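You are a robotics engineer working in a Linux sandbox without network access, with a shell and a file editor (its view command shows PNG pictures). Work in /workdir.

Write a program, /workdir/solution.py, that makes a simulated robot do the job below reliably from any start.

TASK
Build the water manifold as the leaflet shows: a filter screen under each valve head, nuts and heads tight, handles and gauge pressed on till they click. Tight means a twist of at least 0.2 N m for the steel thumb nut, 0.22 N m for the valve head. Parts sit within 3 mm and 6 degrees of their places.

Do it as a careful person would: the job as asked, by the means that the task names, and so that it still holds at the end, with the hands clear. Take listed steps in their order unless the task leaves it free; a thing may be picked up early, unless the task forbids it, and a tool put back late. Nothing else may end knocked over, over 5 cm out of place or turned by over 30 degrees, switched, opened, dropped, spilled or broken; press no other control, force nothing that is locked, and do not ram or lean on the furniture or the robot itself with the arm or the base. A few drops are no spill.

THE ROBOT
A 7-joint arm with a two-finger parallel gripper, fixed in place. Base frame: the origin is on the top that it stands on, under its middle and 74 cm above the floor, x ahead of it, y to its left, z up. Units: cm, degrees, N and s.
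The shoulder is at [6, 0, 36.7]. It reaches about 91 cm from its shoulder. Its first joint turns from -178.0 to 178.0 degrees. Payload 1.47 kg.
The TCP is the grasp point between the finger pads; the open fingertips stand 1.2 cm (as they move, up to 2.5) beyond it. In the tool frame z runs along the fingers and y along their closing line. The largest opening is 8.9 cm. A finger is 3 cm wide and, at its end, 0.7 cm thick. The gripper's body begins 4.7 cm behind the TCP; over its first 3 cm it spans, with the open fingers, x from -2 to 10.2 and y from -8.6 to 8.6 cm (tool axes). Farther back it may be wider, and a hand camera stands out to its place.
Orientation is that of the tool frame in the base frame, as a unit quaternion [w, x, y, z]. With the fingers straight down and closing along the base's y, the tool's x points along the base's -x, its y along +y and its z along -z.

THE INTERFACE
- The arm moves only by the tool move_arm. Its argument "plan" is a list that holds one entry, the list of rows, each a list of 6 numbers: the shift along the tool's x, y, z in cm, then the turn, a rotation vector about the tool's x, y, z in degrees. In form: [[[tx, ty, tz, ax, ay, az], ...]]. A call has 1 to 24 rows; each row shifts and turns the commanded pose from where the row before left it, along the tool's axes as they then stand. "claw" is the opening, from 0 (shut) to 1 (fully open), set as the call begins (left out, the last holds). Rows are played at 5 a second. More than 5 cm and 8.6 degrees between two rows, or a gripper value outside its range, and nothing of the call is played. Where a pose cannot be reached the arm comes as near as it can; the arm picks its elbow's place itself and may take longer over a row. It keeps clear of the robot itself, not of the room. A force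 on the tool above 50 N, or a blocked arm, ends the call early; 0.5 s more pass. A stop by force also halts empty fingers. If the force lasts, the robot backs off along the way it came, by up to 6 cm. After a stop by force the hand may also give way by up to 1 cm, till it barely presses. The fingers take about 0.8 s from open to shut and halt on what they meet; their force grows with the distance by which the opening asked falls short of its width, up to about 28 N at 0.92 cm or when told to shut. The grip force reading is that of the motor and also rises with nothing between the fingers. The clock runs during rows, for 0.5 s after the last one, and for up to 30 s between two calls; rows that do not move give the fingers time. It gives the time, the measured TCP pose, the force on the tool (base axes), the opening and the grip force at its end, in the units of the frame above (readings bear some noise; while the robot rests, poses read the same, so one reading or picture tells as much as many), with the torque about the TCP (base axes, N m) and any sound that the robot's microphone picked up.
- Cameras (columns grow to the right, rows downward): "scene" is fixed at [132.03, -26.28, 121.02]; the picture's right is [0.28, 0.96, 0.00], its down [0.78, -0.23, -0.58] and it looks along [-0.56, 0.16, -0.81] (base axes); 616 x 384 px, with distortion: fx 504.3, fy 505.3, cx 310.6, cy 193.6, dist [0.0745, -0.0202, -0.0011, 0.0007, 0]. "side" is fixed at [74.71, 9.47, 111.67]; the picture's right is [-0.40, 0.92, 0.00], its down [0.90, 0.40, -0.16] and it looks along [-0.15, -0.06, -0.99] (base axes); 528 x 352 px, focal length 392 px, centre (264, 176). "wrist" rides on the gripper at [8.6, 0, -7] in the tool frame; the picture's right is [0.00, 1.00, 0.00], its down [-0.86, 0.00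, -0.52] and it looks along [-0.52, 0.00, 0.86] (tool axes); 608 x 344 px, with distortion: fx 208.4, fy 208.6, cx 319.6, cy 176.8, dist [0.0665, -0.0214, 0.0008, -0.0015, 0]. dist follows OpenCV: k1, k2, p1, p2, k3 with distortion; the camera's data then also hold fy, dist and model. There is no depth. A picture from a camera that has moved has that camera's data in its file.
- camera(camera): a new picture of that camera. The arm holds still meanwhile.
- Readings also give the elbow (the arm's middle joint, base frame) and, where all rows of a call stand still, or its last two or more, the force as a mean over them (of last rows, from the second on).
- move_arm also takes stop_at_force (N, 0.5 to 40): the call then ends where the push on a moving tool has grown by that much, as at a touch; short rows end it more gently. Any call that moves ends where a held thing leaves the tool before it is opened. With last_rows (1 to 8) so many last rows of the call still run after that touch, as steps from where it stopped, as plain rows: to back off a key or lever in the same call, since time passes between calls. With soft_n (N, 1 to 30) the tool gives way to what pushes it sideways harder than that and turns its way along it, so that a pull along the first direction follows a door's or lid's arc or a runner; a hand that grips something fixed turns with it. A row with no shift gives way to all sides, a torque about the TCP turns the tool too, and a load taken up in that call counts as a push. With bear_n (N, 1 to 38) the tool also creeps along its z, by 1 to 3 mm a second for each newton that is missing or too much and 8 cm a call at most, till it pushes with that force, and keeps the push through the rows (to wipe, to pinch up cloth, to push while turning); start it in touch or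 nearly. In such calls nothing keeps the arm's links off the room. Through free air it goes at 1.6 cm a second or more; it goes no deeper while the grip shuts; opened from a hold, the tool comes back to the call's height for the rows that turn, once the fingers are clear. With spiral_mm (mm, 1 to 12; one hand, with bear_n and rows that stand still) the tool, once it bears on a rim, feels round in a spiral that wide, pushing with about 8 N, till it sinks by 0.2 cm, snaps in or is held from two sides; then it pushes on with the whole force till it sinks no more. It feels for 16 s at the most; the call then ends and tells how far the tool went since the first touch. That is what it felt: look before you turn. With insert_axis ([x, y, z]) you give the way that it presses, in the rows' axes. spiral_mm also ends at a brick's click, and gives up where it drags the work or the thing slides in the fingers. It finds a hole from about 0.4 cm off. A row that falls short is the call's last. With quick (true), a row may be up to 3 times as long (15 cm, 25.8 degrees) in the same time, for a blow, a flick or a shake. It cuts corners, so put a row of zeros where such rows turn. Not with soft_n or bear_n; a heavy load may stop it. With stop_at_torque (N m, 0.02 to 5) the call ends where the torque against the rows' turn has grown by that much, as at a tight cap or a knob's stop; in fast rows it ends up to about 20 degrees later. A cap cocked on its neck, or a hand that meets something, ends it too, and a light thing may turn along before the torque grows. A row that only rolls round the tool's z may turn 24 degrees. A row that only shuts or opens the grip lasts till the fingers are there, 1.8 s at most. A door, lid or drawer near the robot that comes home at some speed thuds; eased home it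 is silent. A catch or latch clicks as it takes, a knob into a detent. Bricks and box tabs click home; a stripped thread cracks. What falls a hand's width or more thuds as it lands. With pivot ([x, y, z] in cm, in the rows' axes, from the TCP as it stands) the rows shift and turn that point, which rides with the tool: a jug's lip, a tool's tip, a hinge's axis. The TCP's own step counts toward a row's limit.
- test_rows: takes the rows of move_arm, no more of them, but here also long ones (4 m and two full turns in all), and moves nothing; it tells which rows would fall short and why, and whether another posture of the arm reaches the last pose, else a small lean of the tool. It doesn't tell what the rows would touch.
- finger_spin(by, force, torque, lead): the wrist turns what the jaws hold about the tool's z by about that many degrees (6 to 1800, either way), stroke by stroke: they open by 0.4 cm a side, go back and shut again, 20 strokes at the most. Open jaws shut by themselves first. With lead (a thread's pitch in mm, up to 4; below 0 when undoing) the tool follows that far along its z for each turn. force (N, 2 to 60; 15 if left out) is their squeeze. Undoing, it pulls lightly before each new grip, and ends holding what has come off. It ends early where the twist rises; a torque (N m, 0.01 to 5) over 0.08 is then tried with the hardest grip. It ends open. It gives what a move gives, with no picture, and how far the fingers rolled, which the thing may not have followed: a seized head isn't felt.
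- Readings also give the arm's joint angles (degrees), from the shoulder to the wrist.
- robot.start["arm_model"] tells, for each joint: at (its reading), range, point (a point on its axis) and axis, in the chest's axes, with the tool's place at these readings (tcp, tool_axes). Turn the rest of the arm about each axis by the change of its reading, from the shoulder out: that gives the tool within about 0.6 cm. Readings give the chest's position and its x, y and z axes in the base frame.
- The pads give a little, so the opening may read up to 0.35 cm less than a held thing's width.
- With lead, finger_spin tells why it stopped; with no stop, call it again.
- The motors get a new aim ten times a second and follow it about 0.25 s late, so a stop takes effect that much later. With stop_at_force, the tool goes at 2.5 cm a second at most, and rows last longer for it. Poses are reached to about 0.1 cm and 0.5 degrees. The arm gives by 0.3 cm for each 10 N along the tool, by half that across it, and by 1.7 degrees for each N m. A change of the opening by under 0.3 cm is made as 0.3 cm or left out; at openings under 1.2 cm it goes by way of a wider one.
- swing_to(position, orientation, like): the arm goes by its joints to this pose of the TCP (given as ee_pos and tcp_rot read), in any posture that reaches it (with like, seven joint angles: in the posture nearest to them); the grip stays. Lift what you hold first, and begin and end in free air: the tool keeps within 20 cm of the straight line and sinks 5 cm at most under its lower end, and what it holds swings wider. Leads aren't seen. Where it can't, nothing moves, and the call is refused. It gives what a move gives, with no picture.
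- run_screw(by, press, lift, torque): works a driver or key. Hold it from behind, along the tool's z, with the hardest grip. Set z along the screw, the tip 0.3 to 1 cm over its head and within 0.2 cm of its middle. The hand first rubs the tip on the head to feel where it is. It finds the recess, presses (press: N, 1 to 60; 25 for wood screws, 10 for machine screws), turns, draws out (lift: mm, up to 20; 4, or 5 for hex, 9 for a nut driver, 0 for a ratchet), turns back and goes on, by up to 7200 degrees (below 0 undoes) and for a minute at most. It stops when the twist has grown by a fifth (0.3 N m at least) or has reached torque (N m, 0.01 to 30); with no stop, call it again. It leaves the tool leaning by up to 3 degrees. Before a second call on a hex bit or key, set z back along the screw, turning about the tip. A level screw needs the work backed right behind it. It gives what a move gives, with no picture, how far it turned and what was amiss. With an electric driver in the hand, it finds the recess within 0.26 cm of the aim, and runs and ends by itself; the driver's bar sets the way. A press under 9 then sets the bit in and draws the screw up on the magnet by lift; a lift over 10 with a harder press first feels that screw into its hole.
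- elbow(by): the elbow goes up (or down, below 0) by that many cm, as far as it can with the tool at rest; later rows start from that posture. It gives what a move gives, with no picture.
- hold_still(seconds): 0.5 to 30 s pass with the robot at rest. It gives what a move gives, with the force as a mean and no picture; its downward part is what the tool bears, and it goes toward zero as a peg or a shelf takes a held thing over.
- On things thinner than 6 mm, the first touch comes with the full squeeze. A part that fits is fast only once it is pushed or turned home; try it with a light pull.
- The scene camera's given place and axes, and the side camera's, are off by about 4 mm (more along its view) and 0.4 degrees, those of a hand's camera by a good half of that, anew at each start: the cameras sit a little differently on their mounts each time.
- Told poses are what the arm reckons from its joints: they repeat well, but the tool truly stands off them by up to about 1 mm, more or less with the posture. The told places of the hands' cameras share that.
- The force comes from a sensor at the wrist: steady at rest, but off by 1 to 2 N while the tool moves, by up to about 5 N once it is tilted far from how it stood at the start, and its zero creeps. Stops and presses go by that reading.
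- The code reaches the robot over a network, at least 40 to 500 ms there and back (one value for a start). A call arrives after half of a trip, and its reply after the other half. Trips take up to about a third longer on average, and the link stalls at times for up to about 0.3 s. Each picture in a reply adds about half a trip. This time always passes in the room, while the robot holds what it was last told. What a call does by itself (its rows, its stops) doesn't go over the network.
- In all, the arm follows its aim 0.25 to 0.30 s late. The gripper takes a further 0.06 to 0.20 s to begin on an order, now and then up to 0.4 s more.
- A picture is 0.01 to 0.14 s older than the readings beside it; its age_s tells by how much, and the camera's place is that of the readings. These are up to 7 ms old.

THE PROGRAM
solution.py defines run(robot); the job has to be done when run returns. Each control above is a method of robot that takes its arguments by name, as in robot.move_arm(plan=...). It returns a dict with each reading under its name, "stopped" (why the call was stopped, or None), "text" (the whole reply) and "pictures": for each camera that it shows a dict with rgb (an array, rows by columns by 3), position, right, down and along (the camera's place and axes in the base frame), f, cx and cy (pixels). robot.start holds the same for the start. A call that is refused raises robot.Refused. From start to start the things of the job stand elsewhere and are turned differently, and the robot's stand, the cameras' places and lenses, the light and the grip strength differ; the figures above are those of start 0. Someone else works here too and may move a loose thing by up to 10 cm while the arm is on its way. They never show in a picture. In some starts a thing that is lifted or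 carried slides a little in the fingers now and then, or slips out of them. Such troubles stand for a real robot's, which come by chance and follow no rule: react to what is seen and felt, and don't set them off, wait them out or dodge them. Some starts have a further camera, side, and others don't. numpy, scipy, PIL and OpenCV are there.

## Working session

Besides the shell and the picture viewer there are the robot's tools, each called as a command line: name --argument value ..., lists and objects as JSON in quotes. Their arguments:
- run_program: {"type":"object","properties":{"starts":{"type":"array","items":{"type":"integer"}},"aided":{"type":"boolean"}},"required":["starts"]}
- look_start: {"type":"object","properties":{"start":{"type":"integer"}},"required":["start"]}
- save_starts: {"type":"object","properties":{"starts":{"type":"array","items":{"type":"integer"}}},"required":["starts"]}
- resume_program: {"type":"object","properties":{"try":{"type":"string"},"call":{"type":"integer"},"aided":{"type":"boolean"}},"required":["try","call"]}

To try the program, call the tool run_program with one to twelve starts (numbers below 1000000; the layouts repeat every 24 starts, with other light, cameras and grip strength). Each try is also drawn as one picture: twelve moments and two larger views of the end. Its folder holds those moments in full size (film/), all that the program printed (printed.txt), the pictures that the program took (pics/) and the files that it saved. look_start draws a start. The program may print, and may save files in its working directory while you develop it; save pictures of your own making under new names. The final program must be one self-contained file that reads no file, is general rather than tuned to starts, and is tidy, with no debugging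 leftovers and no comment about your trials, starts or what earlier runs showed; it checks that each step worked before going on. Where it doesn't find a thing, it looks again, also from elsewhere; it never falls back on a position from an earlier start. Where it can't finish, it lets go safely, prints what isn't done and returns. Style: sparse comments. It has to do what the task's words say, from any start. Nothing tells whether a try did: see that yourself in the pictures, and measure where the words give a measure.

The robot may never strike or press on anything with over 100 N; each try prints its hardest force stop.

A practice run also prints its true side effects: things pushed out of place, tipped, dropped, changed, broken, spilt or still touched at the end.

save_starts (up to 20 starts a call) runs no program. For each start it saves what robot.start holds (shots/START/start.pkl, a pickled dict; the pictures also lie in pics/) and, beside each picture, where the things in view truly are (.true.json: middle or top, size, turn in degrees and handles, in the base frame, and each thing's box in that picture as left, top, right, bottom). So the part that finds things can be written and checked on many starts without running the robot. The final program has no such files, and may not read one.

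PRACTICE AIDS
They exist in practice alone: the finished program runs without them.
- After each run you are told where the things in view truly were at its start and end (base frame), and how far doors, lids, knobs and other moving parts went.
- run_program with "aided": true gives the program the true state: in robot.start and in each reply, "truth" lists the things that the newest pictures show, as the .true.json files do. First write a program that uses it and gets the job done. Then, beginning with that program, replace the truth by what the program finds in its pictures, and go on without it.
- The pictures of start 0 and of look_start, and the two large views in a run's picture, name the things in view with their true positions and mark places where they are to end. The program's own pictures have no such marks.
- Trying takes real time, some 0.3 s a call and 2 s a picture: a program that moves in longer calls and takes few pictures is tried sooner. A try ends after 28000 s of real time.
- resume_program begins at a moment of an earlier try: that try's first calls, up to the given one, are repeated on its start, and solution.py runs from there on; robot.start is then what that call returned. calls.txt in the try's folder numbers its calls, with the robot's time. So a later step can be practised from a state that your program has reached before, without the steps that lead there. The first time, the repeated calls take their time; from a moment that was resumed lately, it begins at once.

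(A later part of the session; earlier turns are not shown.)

run_program --starts '[144,145,146,147,148,149,150,151,152,153,154,155]'

```text
start 144: the program ran to its end; ended at 1755 s after 538 calls; force stops 1, the hardest at 50 N; side effects: none; picture: runs/037_start144/film.png
truly, at the start (base frame, cm): manifold bracket middle [51.0, -10.1, 4.5], turned 135.0 degrees; hot water bar middle [64.4, -37.9, 3.4], turned 135.0 degrees; cold water bar middle [70.1, -32.3, 3.4], turned 135.0 degrees; clamp bar middle [78.7, -30.5, 1.9], turned -135.0 degrees; clamp bar middle [81.7, -24.3, 1.9], turned 62.0 degrees; filter screen middle [68.4, -5.1, 2.5], turned 107.0 degrees; filter screen middle [33.1, -10.2, 2.5], turned 77.0 degrees; filter screen middle [40.5, 23.6, 2.5], turned -116.0 degrees; filter screen middle [28.2, 23.0, 2.5], turned -136.0 degrees; steel thumb nut middle [73.0, -9.8, 2.1], turned -165.0 degrees; steel thumb nut middle [66.4, -0.9, 2.1], turned -151.0 degrees; valve head middle [43.9, 15.5, 2.8], turned -11.0 degrees; valve head middle [40.6, 8.7, 2.8], turned 6.0 degrees; valve head middle [37.0, 19.1, 2.8], turned 30.0 degrees; valve head middle [23.5, 27.6, 1.4], turned -138.0 degrees; red valve handle middle [33.9, -1.4, 2.1], turned -55.0 degrees
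truly, at the end (base frame, cm): manifold bracket middle [50.9, -10.1, 4.5], turned 135.0 degrees; hot water bar middle [47.9, -13.2, 4.6], turned 135.0 degrees; cold water bar middle [54.2, -7.0, 4.6], turned 135.0 degrees; clamp bar middle [57.7, -17.7, 6.1], turned 135.0 degrees; clamp bar middle [43.3, -3.1, 6.1], turned -45.0 degrees; filter screen middle [57.7, -11.3, 6.7], turned 166.0 degrees; steel thumb nut middle [43.3, -3.1, 7.7], turned 120.0 degrees; steel thumb nut middle [57.8, -17.7, 7.7], turned 106.0 degrees; valve head middle [51.4, -17.5, 8.2], turned -49.0 degrees; valve head middle [43.7, -9.6, 8.2], turned -36.0 degrees; valve head middle [49.9, -3.5, 8.2], turned -36.0 degrees; valve head middle [57.6, -11.3, 8.2], turned -87.0 degrees; red valve handle middle [43.7, -9.6, 10.5], turned -76.0 degrees; red valve handle middle [51.4, -17.5, 10.5], turned 105.0 degrees; blue valve handle middle [49.9, -3.5, 10.5], turned 152.0 degrees; blue valve handle middle [57.6, -11.3, 10.5], turned -137.0 degrees
Fitted: hot bar
Fitted: cold bar
Fitted: clamp bar
Fitted: clamp bar
Fitted: thumb nut
Fitted: thumb nut
Fitted: filter screen
Fitted: filter screen
Fitted: filter screen
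Fitted: filter screen
Fitted: valve head
Fitted: valve head
Fitted: valve head
Fitted: valve head
Fitted: red handle
Fitted: red handle
Fitted: blue handle
Fitted: blue handle
Fitted: gauge
The manifold is built.

start 145: the program ran to its end; ended at 1904 s after 588 calls; force stops 0; side effects: none; picture: runs/037_start145/film.png
truly, at the start (base frame, cm): manifold bracket middle [47.8, 4.1, 4.5], turned 138.0 degrees; hot water bar middle [62.9, -22.9, 3.4], turned 138.0 degrees; cold water bar middle [68.2, -16.9, 3.4], turned 138.0 degrees; clamp bar middle [80.1, -17.3, 1.9], turned -109.0 degrees; clamp bar middle [88.4, -14.1, 1.9], turned -153.0 degrees; filter screen middle [48.2, 27.2, 2.5], turned -123.0 degrees; filter screen middle [33.8, 26.9, 2.5], turned -61.0 degrees; filter screen middle [35.5, 0.1, 2.5], turned -39.0 degrees; filter screen middle [26.9, 33.0, 2.5], turned 47.0 degrees; steel thumb nut middle [63.8, 5.5, 2.1], turned 31.0 degrees; steel thumb nut middle [45.0, -12.8, 2.1], turned 159.0 degrees; valve head middle [39.4, 31.4, 2.8], turned 36.0 degrees; valve head middle [17.4, 9.5, 1.7], turned -42.0 degrees; valve head middle [33.7, 35.8, 2.8], turned -50.0 degrees; valve head middle [23.2, 46.0, 1.4], turned -170.0 degrees; red valve handle middle [26.5, 12.1, 2.1], turned 110.0 degrees
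truly, at the end (base frame, cm): manifold bracket middle [47.8, 4.1, 4.5], turned 138.0 degrees; hot water bar middle [45.0, 0.8, 4.6], turned 138.0 degrees; cold water bar middle [50.9, 7.3, 4.6], turned 138.0 degrees; clamp bar middle [39.9, 10.6, 6.1], turned 138.0 degrees; clamp bar middle [55.2, -3.1, 6.1], turned 138.0 degrees; filter screen middle [46.5, 10.6, 6.7], turned -171.0 degrees; filter screen middle [48.7, -3.2, 6.7], turned -46.0 degrees; filter screen middle [54.7, 3.3, 6.7], turned 106.0 degrees; steel thumb nut middle [39.8, 10.6, 7.7], turned 8.0 degrees; steel thumb nut middle [55.1, -3.2, 7.7], turned 107.0 degrees; valve head middle [40.5, 4.1, 8.2], turned -86.0 degrees; valve head middle [48.7, -3.3, 8.2], turned -84.0 degrees; valve head middle [46.4, 10.6, 8.2], turned -78.0 degrees; valve head middle [54.6, 3.3, 8.2], turned -78.0 degrees; red valve handle middle [40.5, 4.1, 10.5], turned 78.0 degrees; red valve handle middle [48.7, -3.3, 10.5], turned 123.0 degrees
Fitted: hot bar
Fitted: cold bar
Fitted: clamp bar
Fitted: clamp bar
Fitted: thumb nut
Fitted: thumb nut
Fitted: filter screen
Fitted: filter screen
Fitted: filter screen
Fitted: filter screen
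Fitted: valve head
Fitted: valve head
Fitted: valve head
Fitted: valve head
Fitted: red handle
Fitted: red handle
Fitted: blue handle
Fitted: blue handle
Fitted: gauge
The manifold is built.

start 146: the program ran to its end; ended at 946 s after 348 calls; force stops 0; side effects: none; picture: runs/037_start146/film.png
truly, at the start (base frame, cm): manifold bracket middle [30.1, 29.2, 4.5], turned 93.0 degrees; hot water bar middle [22.1, -7.8, 3.2], turned -75.0 degrees; cold water bar middle [29.8, -0.1, 3.4], turned 93.0 degrees; clamp bar middle [37.5, -4.5, 1.9], turned -177.0 degrees; clamp bar middle [47.0, -12.9, 1.7], turned 22.0 degrees; filter screen middle [45.4, 73.1, 1.3], turned 43.0 degrees; filter screen middle [40.5, 58.5, 2.5], turned 56.0 degrees; steel thumb nut middle [46.0, 33.3, 2.1], turned -68.0 degrees; steel thumb nut middle [48.5, 9.1, 2.1], turned 9.0 degrees; valve head middle [49.2, 43.3, 1.4], turned 60.0 degrees; valve head middle [47.3, 56.5, 2.0], turned -84.0 degrees; valve head middle [45.2, 50.8, 2.8], turned 50.0 degrees; valve head middle [31.5, 66.0, 2.8], turned -133.0 degrees; red valve handle middle [28.7, 47.3, 2.1], turned 19.0 degrees; blue valve handle middle [35.1, 73.5, 0.9], turned 80.0 degrees; pressure gauge middle [48.1, 17.3, 3.2], turned -82.0 degrees
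truly, at the end (base frame, cm): manifold bracket middle [30.0, 29.2, 4.5], turned 93.0 degrees; hot water bar middle [25.7, 28.9, 4.6], turned 93.0 degrees; cold water bar middle [34.4, 29.4, 4.6], turned 93.0 degrees; clamp bar middle [28.9, 39.4, 6.1], turned -87.0 degrees; clamp bar middle [30.1, 18.8, 6.1], turned 93.0 degrees; filter screen middle [25.5, 23.4, 6.7], turned 151.0 degrees; filter screen middle [24.8, 34.4, 6.7], turned -45.0 degrees; steel thumb nut middle [30.1, 18.9, 7.7], turned -126.0 degrees; steel thumb nut middle [28.9, 39.5, 7.7], turned -53.0 degrees; valve head middle [49.2, 43.3, 1.4], turned 60.0 degrees; valve head middle [47.4, 56.5, 2.0], turned -82.0 degrees; valve head middle [45.2, 50.8, 2.8], turned 50.0 degrees; valve head middle [31.5, 66.0, 2.8], turned -133.0 degrees; red valve handle middle [28.7, 47.3, 2.1], turned 19.0 degrees; blue valve handle middle [24.0, 53.2, 2.1], turned 14.0 degrees; blue valve handle middle [35.1, 73.5, 0.9], turned 80.0 degrees
Fitted: hot bar
Fitted: cold bar
Fitted: clamp bar
Fitted: clamp bar
Fitted: thumb nut
Fitted: thumb nut
Fitted: filter screen
Fitted: filter screen
Stopping: no filter screen is to be found
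Not done: filter screen, filter screen, valve head, valve head, valve head, valve head, red handle, red handle, blue handle, blue handle, gauge

start 147: the program ran to its end; ended at 1727 s after 598 calls; force stops 0; side effects: none; picture: runs/037_start147/film.png
truly, at the start (base frame, cm): manifold bracket middle [54.8, -0.9, 4.5], turned 132.0 degrees; hot water bar middle [67.1, -29.2, 3.4], turned 132.0 degrees; cold water bar middle [73.0, -23.8, 3.4], turned 132.0 degrees; clamp bar middle [81.7, -22.4, 1.9], turned -138.0 degrees; clamp bar middle [85.4, -19.0, 1.9], turned -138.0 degrees; filter screen middle [67.5, 5.6, 2.5], turned -178.0 degrees; filter screen middle [38.7, -4.2, 2.5], turned 23.0 degrees; filter screen middle [53.5, 26.5, 2.5], turned -119.0 degrees; filter screen middle [27.3, 34.1, 0.7], turned -138.0 degrees; steel thumb nut middle [70.8, 1.7, 2.1], turned -95.0 degrees; steel thumb nut middle [87.9, -11.6, 2.1], turned 46.0 degrees; valve head middle [42.4, 28.9, 2.8], turned 7.0 degrees; valve head middle [35.8, 22.1, 2.8], turned 164.0 degrees; valve head middle [42.8, 40.8, 1.8], turned 123.0 degrees; valve head middle [26.1, 25.5, 2.8], turned -84.0 degrees; red valve handle middle [38.5, 9.4, 2.1], turned 94.0 degrees
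truly, at the end (base frame, cm): manifold bracket middle [54.8, -0.9, 4.5], turned 132.0 degrees; hot water bar middle [51.6, -3.9, 4.6], turned 132.0 degrees; cold water bar middle [58.1, 2.0, 4.6], turned 132.0 degrees; clamp bar middle [47.6, 6.4, 6.1], turned 132.0 degrees; clamp bar middle [61.4, -8.9, 6.1], turned 132.0 degrees; filter screen middle [61.4, -2.4, 6.7], turned -99.0 degrees; steel thumb nut middle [47.5, 6.4, 7.7], turned -69.0 degrees; steel thumb nut middle [61.4, -8.9, 7.7], turned -104.0 degrees; valve head middle [54.9, -8.3, 8.2], turned -29.0 degrees; valve head middle [47.5, -0.2, 8.2], turned 88.0 degrees; valve head middle [61.4, -2.4, 8.2], turned 147.0 degrees; valve head middle [54.0, 5.8, 8.2], turned -71.0 degrees; red valve handle middle [47.5, -0.2, 10.5], turned 71.0 degrees; red valve handle middle [54.9, -8.3, 10.5], turned 103.0 degrees; blue valve handle middle [54.0, 5.8, 10.5], turned 118.0 degrees; blue valve handle middle [61.4, -2.4, 10.5], turned 102.0 degrees
Fitted: hot bar
Fitted: cold bar
Fitted: clamp bar
Fitted: clamp bar
Fitted: thumb nut
Fitted: thumb nut
Fitted: filter screen
Fitted: filter screen
Fitted: filter screen
Fitted: filter screen
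Fitted: valve head
Fitted: valve head
Fitted: valve head
Fitted: valve head
Fitted: red handle
Fitted: red handle
Fitted: blue handle
Fitted: blue handle
Fitted: gauge
The manifold is built.

start 148: the program ran to its end; ended at 2079 s after 741 calls; force stops 0; side effects: none; picture: runs/037_start148/film.png
truly, at the start (base frame, cm): manifold bracket middle [45.2, 3.2, 4.5], turned 138.0 degrees; hot water bar middle [60.3, -23.7, 3.4], turned 138.0 degrees; cold water bar middle [67.6, -20.3, 3.4], turned 135.0 degrees; clamp bar middle [74.2, -15.4, 1.9], turned -132.0 degrees; clamp bar middle [81.6, -13.7, 1.9], turned -164.0 degrees; filter screen middle [27.7, 26.2, 2.5], turned 135.0 degrees; filter screen middle [31.7, 13.8, 2.5], turned -121.0 degrees; filter screen middle [36.8, 20.4, 2.5], turned -151.0 degrees; filter screen middle [16.9, 24.4, 2.5], turned -55.0 degrees; steel thumb nut middle [65.3, 11.4, 1.2], turned -52.0 degrees; steel thumb nut middle [65.4, -0.8, 2.1], turned -43.0 degrees; valve head middle [29.3, 41.0, 2.8], turned 113.0 degrees; valve head middle [27.2, 2.1, 2.8], turned -73.0 degrees; valve head middle [37.7, -6.7, 2.8], turned 122.0 degrees; valve head middle [17.4, 33.2, 2.8], turned 21.0 degrees; red valve handle middle [23.3, 6.4, 2.1], turned 154.0 degrees
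truly, at the end (base frame, cm): manifold bracket middle [45.2, 3.2, 4.5], turned 138.0 degrees; hot water bar middle [42.4, -0.1, 4.6], turned 138.0 degrees; cold water bar middle [48.3, 6.5, 4.6], turned 138.0 degrees; clamp bar middle [37.3, 9.8, 6.1], turned -42.0 degrees; clamp bar middle [52.4, -4.1, 6.1], turned -42.0 degrees; filter screen middle [52.0, 2.4, 6.7], turned -114.0 degrees; steel thumb nut middle [52.5, -4.0, 7.7], turned 39.0 degrees; steel thumb nut middle [37.2, 9.7, 7.7], turned 28.0 degrees; valve head middle [52.0, 2.4, 8.2], turned -25.0 degrees; valve head middle [46.1, -4.2, 8.2], turned -83.0 degrees; valve head middle [37.9, 3.2, 8.2], turned -83.0 degrees; valve head middle [43.8, 9.8, 8.2], turned -82.0 degrees; red valve handle middle [37.9, 3.2, 10.5], turned 124.0 degrees; red valve handle middle [46.1, -4.2, 10.5], turned 65.0 degrees; blue valve handle middle [43.8, 9.8, 10.5], turned 33.0 degrees; blue valve handle middle [52.0, 2.4, 10.5], turned -106.0 degrees
Fitted: hot bar
Fitted: cold bar
Fitted: clamp bar
Fitted: clamp bar
Fitted: thumb nut
Fitted: thumb nut
Fitted: filter screen
Fitted: filter screen
Fitted: filter screen
Fitted: filter screen
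Trying again: the valve head slipped out of the fingers
Fitted: valve head
Fitted: valve head
Fitted: valve head
Fitted: valve head
Fitted: red handle
Fitted: red handle
Fitted: blue handle
Fitted: blue handle
Trying again: the gauge slipped out of the fingers
Trying again: the gauge slipped out of the fingers
Fitted: gauge
The manifold is built.

start 149: the program ran to its end; ended at 1810 s after 636 calls; force stops 0; side effects: none; picture: runs/037_start149/film.png
truly, at the start (base frame, cm): manifold bracket middle [47.1, -21.4, 4.5], turned 86.0 degrees; hot water bar middle [35.2, -49.9, 3.4], turned 86.0 degrees; cold water bar middle [43.2, -50.4, 3.4], turned 86.0 degrees; clamp bar middle [50.3, -55.7, 1.9], turned 176.0 degrees; clamp bar middle [58.9, -63.5, 1.9], turned -27.0 degrees; filter screen middle [61.0, -24.8, 2.5], turned -48.0 degrees; filter screen middle [50.7, 10.0, 2.5], turned 82.0 degrees; filter screen middle [53.7, -4.9, 2.5], turned 86.0 degrees; filter screen middle [54.7, 12.0, 2.5], turned -159.0 degrees; steel thumb nut middle [62.5, -50.7, 2.1], turned 114.0 degrees; steel thumb nut middle [65.6, -36.8, 1.2], turned 88.0 degrees; valve head middle [58.4, -5.1, 2.8], turned -21.0 degrees; valve head middle [65.1, -8.1, 2.8], turned -76.0 degrees; valve head middle [69.8, 6.9, 1.6], turned 147.0 degrees; valve head middle [53.8, 18.0, 2.8], turned 52.0 degrees; red valve handle middle [37.4, -2.5, 2.1], turned -108.0 degrees
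truly, at the end (base frame, cm): manifold bracket middle [47.1, -21.5, 4.5], turned 86.0 degrees; hot water bar middle [42.8, -21.1, 4.6], turned 86.0 degrees; cold water bar middle [51.6, -21.7, 4.6], turned 86.0 degrees; clamp bar middle [47.3, -11.2, 6.1], turned 86.0 degrees; clamp bar middle [45.9, -31.6, 6.1], turned -94.0 degrees; steel thumb nut middle [45.9, -31.7, 7.7], turned 124.0 degrees; steel thumb nut middle [47.3, -11.2, 7.7], turned -29.0 degrees; valve head middle [42.6, -15.6, 8.2], turned -63.0 degrees; valve head middle [41.9, -26.6, 8.2], turned -122.0 degrees; valve head middle [51.4, -16.2, 8.2], turned 149.0 degrees; valve head middle [50.7, -27.2, 8.2], turned -62.0 degrees; red valve handle middle [42.6, -15.6, 10.5], turned -109.0 degrees; red valve handle middle [41.9, -26.6, 10.5], turned -154.0 degrees; blue valve handle middle [51.4, -16.2, 10.5], turned 176.0 degrees; blue valve handle middle [50.7, -27.2, 10.5], turned -64.0 degrees; pressure gauge middle [51.0, -21.7, 7.5], turned -78.0 degrees
Fitted: hot bar
Fitted: cold bar
Fitted: clamp bar
Trying again: the clamp bar slipped out of the fingers
Fitted: clamp bar
Fitted: thumb nut
Fitted: thumb nut
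Fitted: filter screen
Fitted: filter screen
Fitted: filter screen
Fitted: filter screen
Fitted: valve head
Fitted: valve head
Fitted: valve head
Fitted: valve head
Fitted: red handle
Fitted: red handle
Fitted: blue handle
Fitted: blue handle
Fitted: gauge
The manifold is built.

start 150: the program ran to its end; ended at 1850 s after 591 calls; force stops 0; side effects: none; picture: runs/037_start150/film.png
truly, at the start (base frame, cm): manifold bracket middle [47.4, 6.6, 4.5], turned 140.0 degrees; hot water bar middle [63.4, -19.8, 3.4], turned 140.0 degrees; cold water bar middle [68.6, -13.7, 3.4], turned 140.0 degrees; clamp bar middle [77.0, -11.0, 1.9], turned -130.0 degrees; clamp bar middle [86.9, -7.7, 1.9], turned -106.0 degrees; filter screen middle [36.6, 35.7, 2.5], turned -86.0 degrees; filter screen middle [35.5, 1.3, 2.5], turned -125.0 degrees; filter screen middle [39.7, 33.0, 2.5], turned -89.0 degrees; filter screen middle [17.6, 44.2, 1.3], turned -59.0 degrees; steel thumb nut middle [62.7, 12.5, 2.1], turned -97.0 degrees; steel thumb nut middle [76.9, 3.6, 2.1], turned 61.0 degrees; valve head middle [42.4, -5.5, 2.8], turned -22.0 degrees; valve head middle [32.0, 36.9, 2.8], turned 110.0 degrees; valve head middle [27.4, 9.8, 2.8], turned -157.0 degrees; valve head middle [15.6, 30.6, 2.8], turned -176.0 degrees; red valve handle middle [16.5, 16.5, 2.1], turned -133.0 degrees
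truly, at the end (base frame, cm): manifold bracket middle [47.5, 6.6, 4.5], turned 140.0 degrees; hot water bar middle [44.6, 3.3, 4.6], turned 140.0 degrees; cold water bar middle [50.4, 9.9, 4.6], turned 140.0 degrees; clamp bar middle [39.3, 12.9, 6.1], turned 140.0 degrees; clamp bar middle [55.0, -0.4, 6.1], turned 140.0 degrees; filter screen middle [45.8, 13.1, 6.7], turned -121.0 degrees; filter screen middle [40.1, 6.4, 6.7], turned -120.0 degrees; filter screen middle [48.5, -0.7, 6.7], turned -171.0 degrees; filter screen middle [54.2, 6.0, 6.7], turned -124.0 degrees; steel thumb nut middle [39.3, 12.8, 7.7], turned 172.0 degrees; steel thumb nut middle [55.0, -0.4, 7.7], turned 117.0 degrees; valve head middle [40.1, 6.4, 8.2], turned -8.0 degrees; valve head middle [45.8, 13.1, 8.2], turned -67.0 degrees; valve head middle [48.5, -0.7, 8.2], turned -141.0 degrees; valve head middle [54.2, 6.0, 8.2], turned -83.0 degrees; red valve handle middle [48.5, -0.7, 10.5], turned -131.0 degrees
Fitted: hot bar
Trying again: the cold bar isn't where it was
Trying again: the cold bar doesn't sit well in the jaws
Fitted: cold bar
Fitted: clamp bar
Fitted: clamp bar
Fitted: thumb nut
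Fitted: thumb nut
Fitted: filter screen
Fitted: filter screen
Fitted: filter screen
Fitted: filter screen
Fitted: valve head
Fitted: valve head
Trying again: the valve head slipped out of the fingers
Fitted: valve head
Fitted: valve head
Fitted: red handle
Fitted: red handle
Fitted: blue handle
Fitted: blue handle
Fitted: gauge
The manifold is built.

start 151: the program ran to its end; ended at 1844 s after 601 calls; force stops 0; side effects: none; picture: runs/037_start151/film.png
truly, at the start (base frame, cm): manifold bracket middle [52.7, -11.3, 4.5], turned 131.0 degrees; hot water bar middle [64.2, -39.9, 3.4], turned 131.0 degrees; cold water bar middle [70.3, -34.7, 3.4], turned 131.0 degrees; clamp bar middle [79.1, -33.5, 1.9], turned -139.0 degrees; clamp bar middle [83.2, -27.2, 1.9], turned -140.0 degrees; filter screen middle [38.4, -1.6, 2.5], turned 40.0 degrees; filter screen middle [69.4, 0.8, 0.7], turned 127.0 degrees; filter screen middle [55.0, 6.4, 2.5], turned -64.0 degrees; filter screen middle [33.0, 24.9, 2.5], turned -50.0 degrees; steel thumb nut middle [74.8, -10.3, 2.1], turned -14.0 degrees; steel thumb nut middle [64.6, -4.5, 2.1], turned 66.0 degrees; valve head middle [45.1, 22.7, 2.8], turned -136.0 degrees; valve head middle [38.6, -13.1, 2.8], turned -51.0 degrees; valve head middle [46.3, 9.2, 2.8], turned 108.0 degrees; valve head middle [36.2, 22.0, 2.8], turned -167.0 degrees; red valve handle middle [33.8, -3.1, 2.1], turned 131.0 degrees
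truly, at the end (base frame, cm): manifold bracket middle [52.7, -11.3, 4.5], turned 131.0 degrees; hot water bar middle [49.3, -14.1, 4.6], turned 131.0 degrees; cold water bar middle [56.1, -8.3, 4.6], turned 131.0 degrees; clamp bar middle [59.0, -19.5, 6.1], turned 130.0 degrees; clamp bar middle [45.7, -3.8, 6.1], turned 131.0 degrees; filter screen middle [45.3, -10.2, 6.7], turned -9.0 degrees; filter screen middle [59.3, -12.8, 6.7], turned -86.0 degrees; steel thumb nut middle [59.0, -19.4, 7.7], turned 11.0 degrees; steel thumb nut middle [45.6, -3.8, 7.7], turned 27.0 degrees; valve head middle [52.1, -4.5, 8.2], turned -145.0 degrees; valve head middle [45.3, -10.3, 8.2], turned -85.0 degrees; valve head middle [52.5, -18.6, 8.2], turned 16.0 degrees; valve head middle [59.3, -12.9, 8.2], turned -153.0 degrees; red valve handle middle [45.3, -10.3, 10.5], turned 102.0 degrees; red valve handle middle [52.5, -18.6, 10.5], turned -79.0 degrees; blue valve handle middle [52.1, -4.5, 10.5], turned -139.0 degrees
Fitted: hot bar
Fitted: cold bar
Fitted: clamp bar
Fitted: clamp bar
Fitted: thumb nut
Fitted: thumb nut
Fitted: filter screen
Fitted: filter screen
Fitted: filter screen
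Fitted: filter screen
Fitted: valve head
Fitted: valve head
Fitted: valve head
Fitted: valve head
Fitted: red handle
Fitted: red handle
Fitted: blue handle
Fitted: blue handle
Fitted: gauge
The manifold is built.

start 152: the program ran to its end; ended at 1777 s after 627 calls; force stops 0; side effects: none; picture: runs/037_start152/film.png
truly, at the start (base frame, cm): manifold bracket middle [50.0, 2.6, 4.5], turned 133.0 degrees; hot water bar middle [62.9, -25.4, 3.4], turned 133.0 degrees; cold water bar middle [70.9, -20.5, 3.4], turned -55.0 degrees; clamp bar middle [77.4, -18.3, 1.9], turned -137.0 degrees; clamp bar middle [81.0, -17.6, 1.9], turned 44.0 degrees; filter screen middle [36.3, -0.3, 2.5], turned 121.0 degrees; filter screen middle [41.5, 33.2, 2.5], turned -82.0 degrees; filter screen middle [45.1, 28.5, 2.5], turned -73.0 degrees; filter screen middle [28.7, 33.3, 2.5], turned -157.0 degrees; steel thumb nut middle [72.2, 0.1, 2.1], turned 176.0 degrees; steel thumb nut middle [71.0, 11.8, 0.9], turned 108.0 degrees; valve head middle [33.7, 30.0, 2.8], turned 95.0 degrees; valve head middle [27.5, 25.2, 2.8], turned 46.0 degrees; valve head middle [39.8, 21.7, 2.8], turned -55.0 degrees; valve head middle [26.1, 39.8, 1.4], turned -26.0 degrees; red valve handle middle [31.1, 14.8, 2.1], turned -1.0 degrees
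truly, at the end (base frame, cm): manifold bracket middle [50.0, 2.6, 4.5], turned 134.0 degrees; hot water bar middle [46.9, -0.4, 4.6], turned 134.0 degrees; cold water bar middle [53.3, 5.6, 4.6], turned 134.0 degrees; clamp bar middle [42.7, 9.7, 6.1], turned 134.0 degrees; clamp bar middle [56.8, -5.2, 6.1], turned -46.0 degrees; filter screen middle [42.7, 3.1, 6.7], turned 133.0 degrees; filter screen middle [49.1, 9.3, 6.7], turned -171.0 degrees; filter screen middle [50.3, -4.8, 6.7], turned -35.0 degrees; filter screen middle [56.6, 1.3, 6.7], turned 160.0 degrees; steel thumb nut middle [42.6, 9.7, 7.7], turned 168.0 degrees; steel thumb nut middle [56.8, -5.2, 7.7], turned -93.0 degrees; valve head middle [56.7, 1.3, 8.2], turned -82.0 degrees; valve head middle [50.3, -4.8, 8.2], turned 37.0 degrees; valve head middle [42.7, 3.2, 8.2], turned -149.0 degrees; valve head middle [49.1, 9.2, 8.2], turned -75.0 degrees; red valve handle middle [42.7, 3.2, 10.5], turned -31.0 degrees
Fitted: hot bar
Fitted: cold bar
Fitted: clamp bar
Fitted: clamp bar
Fitted: thumb nut
Fitted: thumb nut
Fitted: filter screen
Fitted: filter screen
Fitted: filter screen
Fitted: filter screen
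Fitted: valve head
Fitted: valve head
Trying again: the valve head isn't where it was
Fitted: valve head
Fitted: valve head
Fitted: red handle
Fitted: red handle
Fitted: blue handle
Fitted: blue handle
Fitted: gauge
The manifold is built.

start 153: the program ran to its end; ended at 1911 s after 631 calls; force stops 0; side effects: none; picture: runs/037_start153/film.png
truly, at the start (base frame, cm): manifold bracket middle [33.1, -32.4, 4.5], turned 83.0 degrees; hot water bar middle [19.2, -70.5, 3.1], turned 90.0 degrees; cold water bar middle [27.7, -61.1, 3.4], turned 83.0 degrees; clamp bar middle [32.7, -56.6, 1.9], turned -9.0 degrees; clamp bar middle [36.9, -74.5, 1.9], turned -116.0 degrees; filter screen middle [48.0, -40.3, 2.5], turned 41.0 degrees; filter screen middle [48.5, -32.0, 2.5], turned -57.0 degrees; filter screen middle [52.1, -2.5, 2.5], turned -10.0 degrees; filter screen middle [37.8, 13.3, 1.3], turned 108.0 degrees; steel thumb nut middle [44.1, -40.3, 2.1], turned -9.0 degrees; steel thumb nut middle [45.3, -64.1, 2.1], turned -67.0 degrees; valve head middle [51.1, -15.6, 2.8], turned -8.0 degrees; valve head middle [51.5, -9.0, 2.8], turned 177.0 degrees; valve head middle [42.2, -2.0, 2.8], turned 59.0 degrees; valve head middle [35.4, 3.5, 2.8], turned 33.0 degrees; red valve handle middle [32.7, -7.6, 2.1], turned 63.0 degrees
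truly, at the end (base frame, cm): manifold bracket middle [33.1, -32.4, 4.5], turned 83.0 degrees; hot water bar middle [28.8, -31.9, 4.6], turned 83.0 degrees; cold water bar middle [37.5, -32.9, 4.6], turned 83.0 degrees; clamp bar middle [31.4, -42.6, 6.1], turned -97.0 degrees; clamp bar middle [33.7, -22.2, 6.1], turned 83.0 degrees; filter screen middle [36.3, -38.4, 6.7], turned 39.0 degrees; steel thumb nut middle [33.8, -22.1, 7.7], turned -25.0 degrees; steel thumb nut middle [31.4, -42.5, 7.7], turned -80.0 degrees; valve head middle [28.8, -26.4, 8.2], turned 159.0 degrees; valve head middle [37.6, -27.4, 8.2], turned 173.0 degrees; valve head middle [27.6, -37.3, 8.2], turned -13.0 degrees; valve head middle [36.3, -38.3, 8.2], turned 41.0 degrees; red valve handle middle [27.6, -37.3, 10.5], turned 23.0 degrees; red valve handle middle [28.8, -26.4, 10.5], turned 129.0 degrees; blue valve handle middle [37.6, -27.4, 10.5], turned 69.0 degrees; blue valve handle middle [36.3, -38.3, 10.5], turned 23.0 degrees
Fitted: hot bar
Fitted: cold bar
Trying again: the clamp bar doesn't go into its seat
Fitted: clamp bar
Fitted: clamp bar
Fitted: thumb nut
Fitted: thumb nut
Fitted: filter screen
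Fitted: filter screen
Fitted: filter screen
Fitted: filter screen
Fitted: valve head
Fitted: valve head
Fitted: valve head
Fitted: valve head
Fitted: red handle
Fitted: red handle
Fitted: blue handle
Fitted: blue handle
Fitted: gauge
The manifold is built.

start 154: the program ran to its end; ended at 1933 s after 635 calls; force stops 0; side effects: none; picture: runs/037_start154/film.png
truly, at the start (base frame, cm): manifold bracket middle [50.3, 14.7, 4.5], turned 142.0 degrees; hot water bar middle [67.1, -11.2, 3.4], turned 142.0 degrees; cold water bar middle [72.1, -4.9, 3.4], turned 142.0 degrees; clamp bar middle [82.9, -4.2, 1.9], turned -128.0 degrees; clamp bar middle [87.0, 4.7, 1.9], turned 101.0 degrees; filter screen middle [40.3, 7.3, 2.5], turned -148.0 degrees; filter screen middle [39.5, 45.2, 2.5], turned -113.0 degrees; filter screen middle [40.3, 40.5, 2.5], turned 36.0 degrees; filter screen middle [18.8, 28.6, 2.5], turned 41.0 degrees; steel thumb nut middle [73.1, 6.3, 2.1], turned -79.0 degrees; steel thumb nut middle [65.1, 22.8, 2.1], turned -94.0 degrees; valve head middle [37.1, 33.8, 2.8], turned -32.0 degrees; valve head middle [43.3, 35.7, 2.8], turned 133.0 degrees; valve head middle [28.4, 52.9, 2.8], turned 20.0 degrees; valve head middle [14.7, 44.2, 1.6], turned -52.0 degrees; red valve handle middle [30.2, 19.0, 2.1], turned 142.0 degrees
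truly, at the end (base frame, cm): manifold bracket middle [50.3, 14.7, 4.5], turned 142.0 degrees; hot water bar middle [47.6, 11.2, 4.6], turned 142.0 degrees; cold water bar middle [53.1, 18.1, 4.6], turned 142.0 degrees; clamp bar middle [58.0, 7.9, 6.1], turned 142.0 degrees; clamp bar middle [41.9, 20.7, 6.1], turned 142.0 degrees; filter screen middle [43.0, 14.1, 6.7], turned -131.0 degrees; filter screen middle [57.0, 14.3, 6.7], turned 52.0 degrees; filter screen middle [51.6, 7.4, 6.7], turned -63.0 degrees; filter screen middle [48.4, 21.1, 6.7], turned -3.0 degrees; steel thumb nut middle [41.9, 20.7, 7.7], turned -159.0 degrees; steel thumb nut middle [58.1, 7.9, 7.7], turned -180.0 degrees; valve head middle [51.6, 7.4, 8.2], turned -18.0 degrees; valve head middle [43.0, 14.2, 8.2], turned 112.0 degrees; valve head middle [48.4, 21.1, 8.2], turned -7.0 degrees; valve head middle [57.1, 14.3, 8.2], turned -67.0 degrees; red valve handle middle [43.0, 14.2, 10.5], turned 112.0 degrees
Fitted: hot bar
Fitted: cold bar
Fitted: clamp bar
Fitted: clamp bar
Fitted: thumb nut
Fitted: thumb nut
Fitted: filter screen
Fitted: filter screen
Fitted: filter screen
Fitted: filter screen
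Fitted: valve head
Fitted: valve head
Fitted: valve head
Fitted: valve head
Fitted: red handle
Fitted: red handle
Fitted: blue handle
Fitted: blue handle
Fitted: gauge
The manifold is built.

start 155: the program ran to its end; ended at 1757 s after 615 calls; force stops 0; side effects: none; picture: runs/037_start155/film.png
truly, at the start (base frame, cm): manifold bracket middle [53.4, -12.0, 4.5], turned 133.0 degrees; hot water bar middle [66.3, -40.1, 3.4], turned 133.0 degrees; cold water bar middle [72.1, -34.6, 3.4], turned 133.0 degrees; clamp bar middle [79.3, -32.5, 1.9], turned 47.0 degrees; clamp bar middle [78.2, -23.0, 1.9], turned -138.0 degrees; filter screen middle [39.7, 14.9, 2.5], turned -119.0 degrees; filter screen middle [46.1, 7.4, 2.5], turned -167.0 degrees; filter screen middle [46.4, 25.2, 0.7], turned -46.0 degrees; filter screen middle [29.9, 24.6, 1.3], turned -17.0 degrees; steel thumb nut middle [50.6, -29.3, 2.1], turned -93.0 degrees; steel thumb nut middle [61.7, -1.2, 2.1], turned -65.0 degrees; valve head middle [35.9, 6.9, 2.8], turned -70.0 degrees; valve head middle [55.7, 10.5, 2.8], turned 120.0 degrees; valve head middle [32.5, 11.5, 3.7], turned 133.0 degrees; valve head middle [23.2, 10.0, 2.8], turned -52.0 degrees; red valve handle middle [34.2, -4.8, 2.1], turned 133.0 degrees
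truly, at the end (base frame, cm): manifold bracket middle [53.4, -12.1, 4.5], turned 134.0 degrees; hot water bar middle [50.3, -15.1, 4.6], turned 133.0 degrees; cold water bar middle [56.6, -9.0, 4.6], turned 134.0 degrees; clamp bar middle [60.1, -20.0, 6.1], turned -47.0 degrees; clamp bar middle [46.0, -4.9, 6.1], turned 134.0 degrees; filter screen middle [53.6, -19.4, 6.7], turned -163.0 degrees; filter screen middle [46.2, -11.5, 6.7], turned -151.0 degrees; filter screen middle [52.5, -5.4, 6.7], turned -13.0 degrees; filter screen middle [60.1, -13.3, 6.7], turned -157.0 degrees; steel thumb nut middle [45.9, -4.9, 7.7], turned -122.0 degrees; steel thumb nut middle [60.1, -19.9, 7.7], turned -158.0 degrees; valve head middle [53.7, -19.4, 8.2], turned -45.0 degrees; valve head middle [46.1, -11.4, 8.2], turned 30.0 degrees; valve head middle [52.5, -5.4, 8.2], turned 24.0 degrees; valve head middle [60.0, -13.4, 8.2], turned -82.0 degrees; red valve handle middle [46.1, -11.4, 10.5], turned 103.0 degrees
Fitted: hot bar
Trying again: the cold bar isn't where it was
Fitted: cold bar
Fitted: clamp bar
Fitted: clamp bar
Trying again: the thumb nut slipped out of the fingers
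Fitted: thumb nut
Fitted: thumb nut
Fitted: filter screen
Fitted: filter screen
Fitted: filter screen
Fitted: filter screen
Trying again: the valve head slipped out of the fingers
Fitted: valve head
Fitted: valve head
Fitted: valve head
Trying again: the valve head slipped out of the fingers
Fitted: valve head
Fitted: red handle
Fitted: red handle
Fitted: blue handle
Fitted: blue handle
Fitted: gauge
The manifold is built.
```

```bash
cd /workdir && cp -r src tmp/src_037 && for d in runs/037_start*; do echo $d guarded $(grep -c guarded $d/log.txt) rising $(grep -c 'rising to grip' $d/log.txt) fails $(grep -c 'travel fails' $d/log.txt) reroute $(grep -c rerouting $d/log.txt) limit $(grep -c 'passed its limit' $d/log.txt); done; grep -h 'travel fails\|passed its limit' runs/037_start*/log.txt | cut -c1-300
```

```text
runs/037_start144 guarded 1 rising 0 fails 0 reroute 0 limit 1
runs/037_start145 guarded 0 rising 0 fails 0 reroute 0 limit 0
runs/037_start146 guarded 0 rising 0 fails 0 reroute 0 limit 0
runs/037_start147 guarded 0 rising 0 fails 0 reroute 0 limit 0
runs/037_start148 guarded 1 rising 0 fails 2 reroute 0 limit 0
runs/037_start149 guarded 0 rising 0 fails 0 reroute 0 limit 0
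runs/037_start150 guarded 0 rising 0 fails 0 reroute 0 limit 0
runs/037_start151 guarded 1 rising 0 fails 0 reroute 0 limit 0
runs/037_start152 guarded 0 rising 1 fails 0 reroute 0 limit 0
runs/037_start153 guarded 1 rising 0 fails 0 reroute 0 limit 0
runs/037_start154 guarded 0 rising 1 fails 0 reroute 0 limit 0
runs/037_start155 guarded 0 rising 1 fails 1 reroute 0 limit 0
142     press t 1635.0 B [ 5.41 -4.4  13.87] F [-1.3, -0.3, 2.8] gap 1.56 stopped in row 3: the force on the tool passed its limit at 50 N (the readings are from after the stop) heard: snap
 92     travel fails 1 15 22 joints allow a turn about the tool's z of: [240.0, -180.0] [  6.3  22.   -9.1 121.6 -20.8  63.7  -2.8] [ -1.  47.  -2.  93. -47.  71.  86.] t 874.4 B [-7.92  9.32 14.84] F [-0.7, 0.8, 2.3] gap 0.0 stopped in row 4: the held thing left the tool
187     travel fails 1 6 6 joints allow a turn about the tool's z of: [310.0, -50.0] [ -15.9    9.1   23.7  137.9   -6.    33.7 -125.9] [   8.    9.   -0.  138.    0.   32. -130.] t 1873.1 B [-0.26 -4.6  16.1 ] F [-0.4, 1.0, 0.3] gap 0.6 stopped in row 5: the held thing left the tool
 92     travel fails 1 8 20 joints allow a turn about the tool's z of: [260.0, -140.0] [-13.1  63.1  38.   76.1 -24.5  95.  -50.2] [  2.  56.  15.  77.  -7.  91. -61.] t 820.4 B [ 18.44 -14.55   8.49] F [0.0, -0.6, -0.2] gap 0.0 stopped in row 8: the held thing left the tool
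```

```bash
cd /workdir && cat src/p7_job.py
```

```text
# ---------------------------------------------------------------- handling the parts

class Hands:
    """Takes parts up, puts them in place and fastens them."""

    def __init__(self, robot, scene, arm, eyes, planner):
        self.robot, self.scene, self.arm, self.eyes, self.planner = robot, scene, arm, eyes, planner
        self.taken = None  # the load's pose in the fingers when they shut
        self.turned = 0  # degrees by which the part in work has been screwed on

    def check_hold(self):
        arm = self.arm
        if arm.load and (arm.opening < 0.4 * arm.load[0].kind.width or "left the tool" in arm.stopped):
            thing, hold = arm.load
            thing.pose, arm.load = arm.tool @ hold, None
            self.scene.forget(thing)
            raise Trouble(f"the {thing.kind.name} slipped out of the fingers")

    def go(self, joints, opening=None):
        arrived = self.arm.travel(joints, opening)
        self.check_hold()
        if not arrived:
            raise Trouble("the arm didn't get to its place")

    def rise(self, height):
        self.arm.line(shifted(self.arm.tool, height * Z), 1.5)
        self.check_hold()

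    def back_out(self):
        lifted, clear = way_out(self.arm.tool)
        self.arm.follow([lifted] + straight(lifted, clear, 1.5))
        self.check_hold()

    def lower(self, tool, slowly, beyond, force):
        """Goes down to a pose and beyond it, till something is in the way; tells how far above the pose it ends."""
        arm = self.arm
        for _ in range(4):
            before = arm.tool[2, 3] - tool[2, 3]
            above, near, end = (shifted(tool, height * Z) for height in (before, min(slowly, before), -beyond))
            way = straight(arm.tool, above) + straight(above, near, 1.5) + straight(near, end, 0.15)
            through = arm.follow(way, stop_at_force=force)
            self.check_hold()
            short = arm.tool[2, 3] - tool[2, 3]
            say('lower', arm, short, (arm.tool - tool)[:2, 3])  #DEV
            if through or short < 0.2 or short > before - 0.15 or "blocked" in arm.stopped:
                break
        return short

    def take(self, thing, grasp):
        arm, kind = self.arm, thing.kind
        thing.missed.append(grasp.tool)
        self.go(grasp.joints, grasp.opening)
        T = self.eyes.recheck(thing)
        tool, thing.pose = T @ inverse(thing.pose) @ grasp.tool, T
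        if overhung(tool):
            arm.line(way_out(tool)[0], 1.5, stop_at_force=5)
        if self.lower(tool, 0.45, 0, 5) > 0.35:
            raise Trouble(f"the fingers don't get round the {kind.name}")
        if arm.stopped:
            self.rise(tip_depth(grasp.width) - tip_depth(arm.opening))
        arm.grip(0)
        say('shut', arm)  #DEV
        if not -0.65 < arm.opening - grasp.width < 0.5:
            arm.grip(grasp.opening)
            raise Trouble(f"the {kind.name} doesn't sit well in the jaws")
        thing.missed.clear()
        self.taken = shifted(grasp.hold, (inverse(arm.tool) @ tool)[:3, 3] * (1, 0, 1))
        arm.load = thing, self.taken
        self.back_out()
        say('lifted', arm)  #DEV
        self.eyes.measure_hold(self.eyes.snap(), self.taken)

    def drag(self, thing, joints, tool, shift):
        """Draws a part out of a place where the jaws have no room."""
        thing.missed.clear()
        self.go(joints, 0)
        if abs(self.lower(tool, 0.6, 0.5, 2)) > 0.45:
            raise Trouble(f"the fingertips don't meet the {thing.kind.name}")
        self.arm.line(shifted(self.arm.tool, shift), 0.3, bear_n=4)
        say('dragged', self.arm, shift @ self.scene.bracket[:3, :3])  #DEV
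        thing.pose = shifted(thing.pose, shift)
        self.rise(ABOVE)

    def carry(self, goal):
        """Brings the load above one of the goal's poses; returns that pose and a view from there."""
        placing = self.planner.placing(*self.arm.load, goal, self.arm.joints)
        if placing is None:
            raise Trouble("the part can't be put there as it is held")
        self.go(placing.joints)
        say('carried', self.arm)  #DEV
        view = self.eyes.snap()
        self.eyes.measure_hold(view, self.taken)
        return placing.pose, view

    def release(self, face=0):
        arm = self.arm
        thing, hold = arm.load
        thing.pose, arm.load = arm.tool @ hold, None
        arm.grip(max(thing.kind.width, arm.opening) + 1.4)
        say('released', arm)  #DEV
        if face:
            self.tip_over(thing, face)
        self.rise(ABOVE)

    def tip_over(self, thing, face):
        """With one fingertip, rolls the bar that lies between the jaws onto its next face."""
        arm, kind = self.arm, thing.kind
        edge = -kind.faces[1] / 2
        height = -apply(rolled(face), kind.shape.corners)[:, 2].min()
        level = flat_pose(*thing.pose[:2, 3], MAT_TOP + height, heading(thing.pose[:3, 0]))
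        arm.grip(kind.width + 3)
        tips = apply(inverse(level) @ arm.tool, fingertips(arm.opening)[::2])
        tip = min(tips[tips[:, 1] > 0], key=operator.itemgetter(2))
        pivot = np.array([tip[0], -height * np.tan(np.radians(edge)), -height])
        touch = np.array([tip[0], kind.width / 2, 0.15])
        arc = [pivot + turn(X, a) @ (touch - pivot) for a in np.linspace(0, edge + 16, 10)]
        arm.follow([shifted(arm.tool, level[:3, :3] @ (point - tip)) for point in arc], stop_at_force=12)
        say('tipped', arm)  #DEV

    def set_down(self, goal, leeway=0.8):
        T = self.carry(goal)[0]
        thing, hold = self.arm.load
        if self.lower(T @ inverse(hold), 0.6, 0.4, 3) > leeway + 0.7 * thing.kind.long:
            self.scene.bumps.append(T[:3, 3])
            raise Trouble("something lies where the part was to be put down")
        self.release(thing.kind.face(T))

    def insert(self, seat):
        """Puts the load into its seat, given in the bracket's frame, and lets go of it."""
        arm, scene = self.arm, self.scene
        kind = arm.load[0].kind
        for attempt in range(4):
            T, view = self.carry(self.planner.seat_goal(kind, scene.bracket @ seat))
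            seen = self.eyes.align([view], T[:3, 3], [(kind.shape, arm.tool @ arm.load[1])])
            if self.enter(seen @ inverse(scene.bracket) @ T, attempt > 0):
                return self.release()
            self.rise(3)
        raise Trouble(f"the {kind.name} doesn't go into its seat")

    def enter(self, T, feel):
        """Lowers the load to this pose, feeling for the seat if it catches on the rim; tells whether it went in."""
        arm = self.arm
        thing, hold = arm.load
        kind, tool = thing.kind, T @ inverse(hold)
        depth = kind.rim - T[2, 3]
        beyond, allowed = 0.4, min(depth / 2, 0.35)
        if kind is SCREENS:
            beyond = np.clip(apply(tool, fingertips(kind.width))[:, 2].min() - 7.05, 0, 0.8)
        short = self.lower(tool, depth + 0.5, beyond, 8 if kind in (HOT, COLD) else 3)
        if short > depth + 0.5:
            return False
        if kind.thread or short > allowed:
            before, short = short, self.bear(tool, soft_n=1)
            if allowed < short < before - 0.25:
                short = self.bear(tool, soft_n=1)
        if short > allowed + 0.1 * bool(kind.thread) or kind.thread and feel:
            short = self.bear(tool, spiral_mm=4)
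        return self.start_thread() if kind.thread else short < allowed

    def bear(self, tool, **options):
        arm = self.arm
        arm.play([STILL] * 7, bear_n=6, insert_axis=(-arm.tool[2, :3]).tolist(), **options)
        self.check_hold()
        say('bear %s' % options, arm, (arm.tool - tool)[:3, 3], angle(arm.tool[:3, 2], tool[:3, 2]))  #DEV
        return arm.tool[2, 3] - tool[2, 3]

    def start_thread(self):
        """Turns the load onto its thread; tells whether it then resists a light pull."""
        arm = self.arm
        axis = pose((arm.tool @ arm.load[1])[:3, 3])
        turns = [axis @ flat_pose(0, 0, 0, -a) @ inverse(axis) @ arm.tool for a in np.linspace(0, 180, 23)[1:]]
        arm.follow(turns, bear_n=4, stop_at_torque=0.15)
        self.check_hold()
        say('turned', arm)  #DEV
        self.turned, height = 180, arm.tool[2, 3]
        arm.line(shifted(arm.tool, 0.9 * Z), 0.08, stop_at_force=6)
        self.check_hold()
        say('pulled', arm, arm.tool[2, 3] - height)  #DEV
        return arm.tool[2, 3] < height + 0.4

    def hover(self, thing, opening):
        """Goes above a seated part, the fingers straight down."""
        kind = thing.kind
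        hold = inverse(pose((0, 0, kind.band[0] + tip_depth(kind.width)), downward(0)))
        goal = Goal(np.array([flat_pose(*thing.pose[:3, 3], yaw) for yaw in YAWS]), 0, False)
        placing = self.planner.placing(thing, hold, goal, self.arm.joints)
        if placing is None:
            raise Trouble(f"the hand has no room over the {kind.name}")
        self.go(placing.joints, opening)
        return (placing.pose @ inverse(hold))[:3, :3]

    def tighten(self, thing, seat):
        arm, kind = self.arm, thing.kind
        rotation = self.hover(thing, kind.width + 1.4)
        seen = self.eyes.confirm(thing, seat)
        if self.lower(pose(seen[:3, 3] + (kind.band[0] + tip_depth(kind.width)) * Z, rotation), 0.3, 0, 5) > 0.3:
            raise Trouble(f"the fingers don't get round the {kind.name}")
        whole = 3600 * (kind.entered - kind.home) / kind.thread.lead
        hold = inverse(arm.tool) @ seen
        for _ in range(6):
            reply = arm.read(self.robot.finger_spin(by=720, lead=kind.thread.lead, torque=kind.thread.torque))
            say('spin', arm)  #DEV
            self.turned += reply["fingers rolled"]
            if arm.stopped or self.turned > 1.3 * whole:
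                break
        tight = "torque asked for" in arm.stopped
        if tight and self.turned > 0.6 * whole:
            arm.grip(kind.width + 1.4)
            return self.rise(ABOVE)
        if tight or not arm.stopped:
            self.unscrew(thing, hold)
        if not arm.load:
            arm.grip(kind.width + 1.4)
        raise Trouble(f"the {kind.name} didn't run down its thread and come tight")

    def unscrew(self, thing, hold):
        """Turns the part between the fingers back till it comes off."""
        arm, kind = self.arm, thing.kind
        for _ in range(5):
            reply = arm.read(self.robot.finger_spin(by=-720, lead=-kind.thread.lead))
            say('unspin', arm, reply['stopped'])  #DEV
            self.turned = max(0, self.turned - abs(reply["fingers rolled"]))
            if arm.opening < kind.width + 0.2:
                arm.load, self.turned = (thing, hold), 0
            if arm.load or arm.stopped:
                break

    def press(self, thing, seat, clicks):
        """Pushes on the part's rim with the fingertips, harder and harder, till it clicks."""
        arm, kind = self.arm, thing.kind
        opening = 2.6 if kind is GAUGES else 1.6
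        rotation = self.hover(thing, opening)
        centre = self.eyes.confirm(thing, seat)[:3, 3]
        self.lower(pose(centre + (kind.band[1] + tip_depth(opening)) * Z, rotation), 0.6, 0.6, 3)
        rest = arm.force
        for _ in range(14):
            sideways, missing = (arm.force - rest) * (1, 1, 0), 44 - (arm.force - rest)[2]
            if arm.clicks > clicks or missing < 2:
                break
            arm.line(shifted(arm.tool, sideways / 150 - min(0.25, missing / 30) * Z), 0.13)
            say('press', arm)  #DEV
        self.rise(3.5)
        if arm.clicks == clicks:
            raise Trouble(f"the {kind.name} didn't click")

    def recover(self):
        """Gets the hand empty and clear of everything."""
        arm = self.arm
        tilts = (0, 0, 0, 0) if arm.load and arm.load[0].kind.long else (0, 90, -90, 0, 180, 90, -90)
        for attempt, tilt in enumerate(tilts):
            with contextlib.suppress(Trouble):
                self.rise(np.clip(16 - arm.tool[2, 3], 0, 4 if arm.load else 8))
                if not arm.load:
                    return
                return self.set_down(self.planner.rest_goal(arm.load[0], tilt, 0), 1 + 0.3 * attempt)
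        raise Hopeless("the part in the hand can't be put down")

    def withdraw(self):
        """Lowers what may still be held till it rests, lets go and takes the hand up."""
        arm = self.arm
        with contextlib.suppress(Trouble):
            if arm.load:
                self.lower(shifted(arm.tool, -arm.tool[2, 3] * Z), 15, 0, 3)
                self.release()
        arm.travel(arm.raised(arm.joints, 16))


# ---------------------------------------------------------------- the job

PORTS = [(x, y) for y in (BAR_Y, -BAR_Y) for x in (PORT_X, -PORT_X)]
STEPS = ([(HOT, 0, BAR_Y), (COLD, 0, -BAR_Y)]
         + [(kind, x, 0) for kind in (CLAMPS, NUTS) for x in (STUD_X, -STUD_X)]
         + [(kind, x, y) for kind in (SCREENS, HEADS) for x, y in PORTS]
         + [(REDS if y > 0 else BLUES, x, y) for x, y in PORTS]
         + [(GAUGES, 0, -BAR_Y)])


class Job:
    def __init__(self, robot):
        self.scene = Scene()
        self.arm = Arm(robot, self.scene)
        self.eyes = Eyes(robot, self.arm, self.scene)
        self.planner = Planner(self.arm, self.scene)
        self.hands = Hands(robot, self.scene, self.arm, self.eyes, self.planner)

    def seat(self, kind, x, y):
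        """A seat in the bracket's frame; ports go with their bar as it lies."""
        if y and not kind.long:
            bar, = self.scene.of(HOT if y > 0 else COLD)
            x, y, _ = apply(inverse(self.scene.bracket) @ bar.pose, (x, 0, PORT_TOP))
        return flat_pose(x, y, 0, 90 * (kind is CLAMPS))

    def pick(self, thing, seat):
        """Takes the part as its seat needs it, or else brings it into a better pose; tells whether it is held."""
        grasp = self.planner.plan(thing, self.scene.bracket @ seat)
        if (grasp is None or len(thing.missed) > 2) and (dragging := self.planner.dragging(thing)):
            self.hands.drag(thing, *dragging)
            return False
        if grasp is None:
            raise Trouble(f"the {thing.kind.name} can't be gripped where it lies")
        note('  plan', grasp.cost, 'final' if grasp.goal.final else angle(grasp.goal.poses[0][:3, 2], Z), 'tilt', angle(grasp.tool[:3, 2], -Z), 'open', grasp.opening, 'at', apply(inverse(self.scene.bracket), thing.pose[:3, 3]), angle(thing.pose[:3, 2], Z))  #DEV
        self.hands.take(thing, grasp)
        if not grasp.goal.final:
            self.hands.set_down(grasp.goal)
        return grasp.goal.final

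    def mount(self, kind, seat):
        scene, hands, clicks = self.scene, self.hands, self.arm.clicks
        hands.turned, brought = 0, False
        probe(self, kind, seat)  #DEV
        for _ in range(14):
            thing = None
            try:
                thing = brought and self.eyes.examine(kind, seat) or self.eyes.locate(kind)
                if not sits(kind, inverse(scene.bracket @ seat) @ thing.pose):
                    if not self.pick(thing, seat):
                        continue
                    brought = True
                    hands.insert(seat)
                    fault(self, kind, seat)  #DEV
                if kind.thread:
                    hands.tighten(thing, seat)
                elif kind in (REDS, BLUES, GAUGES):
                    hands.press(thing, seat, clicks)
                thing.pose[2, 3] = kind.home
                self.eyes.confirm(thing, seat)
                thing.fitted = True
                return
            except Trouble as trouble:
                print(f"Trying again: {trouble}")
                say('TROUBLE ' + str(trouble), self.arm)  #DEV
                if thing:
                    thing.failures += 1
                hands.recover()
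                if isinstance(trouble, Displaced):
                    self.eyes.refind_bracket()
        raise Hopeless(f"the {kind.name} can't be fitted")


def run(robot):
    robot = Counting(robot)  #DEV
    job, steps = Job(robot), list(STEPS)
    try:
        resumed(job, steps)  #DEV
        job.eyes.survey()
        while steps:
            kind, x, y = steps[0]
            checkpoint(job, steps)  #DEV
            job.mount(kind, job.seat(kind, x, y))
            print(f"Fitted: {kind.name}")
            del steps[0]
    except (Hopeless, robot.Refused) as reason:
        print(f"Stopping: {reason}")
    finally:
        job.hands.withdraw()
        print("Not done: " + ", ".join(kind.name for kind, _, _ in steps) if steps else "The manifold is built.")
        say('END %d left' % len(steps), job.arm)  #DEV
```

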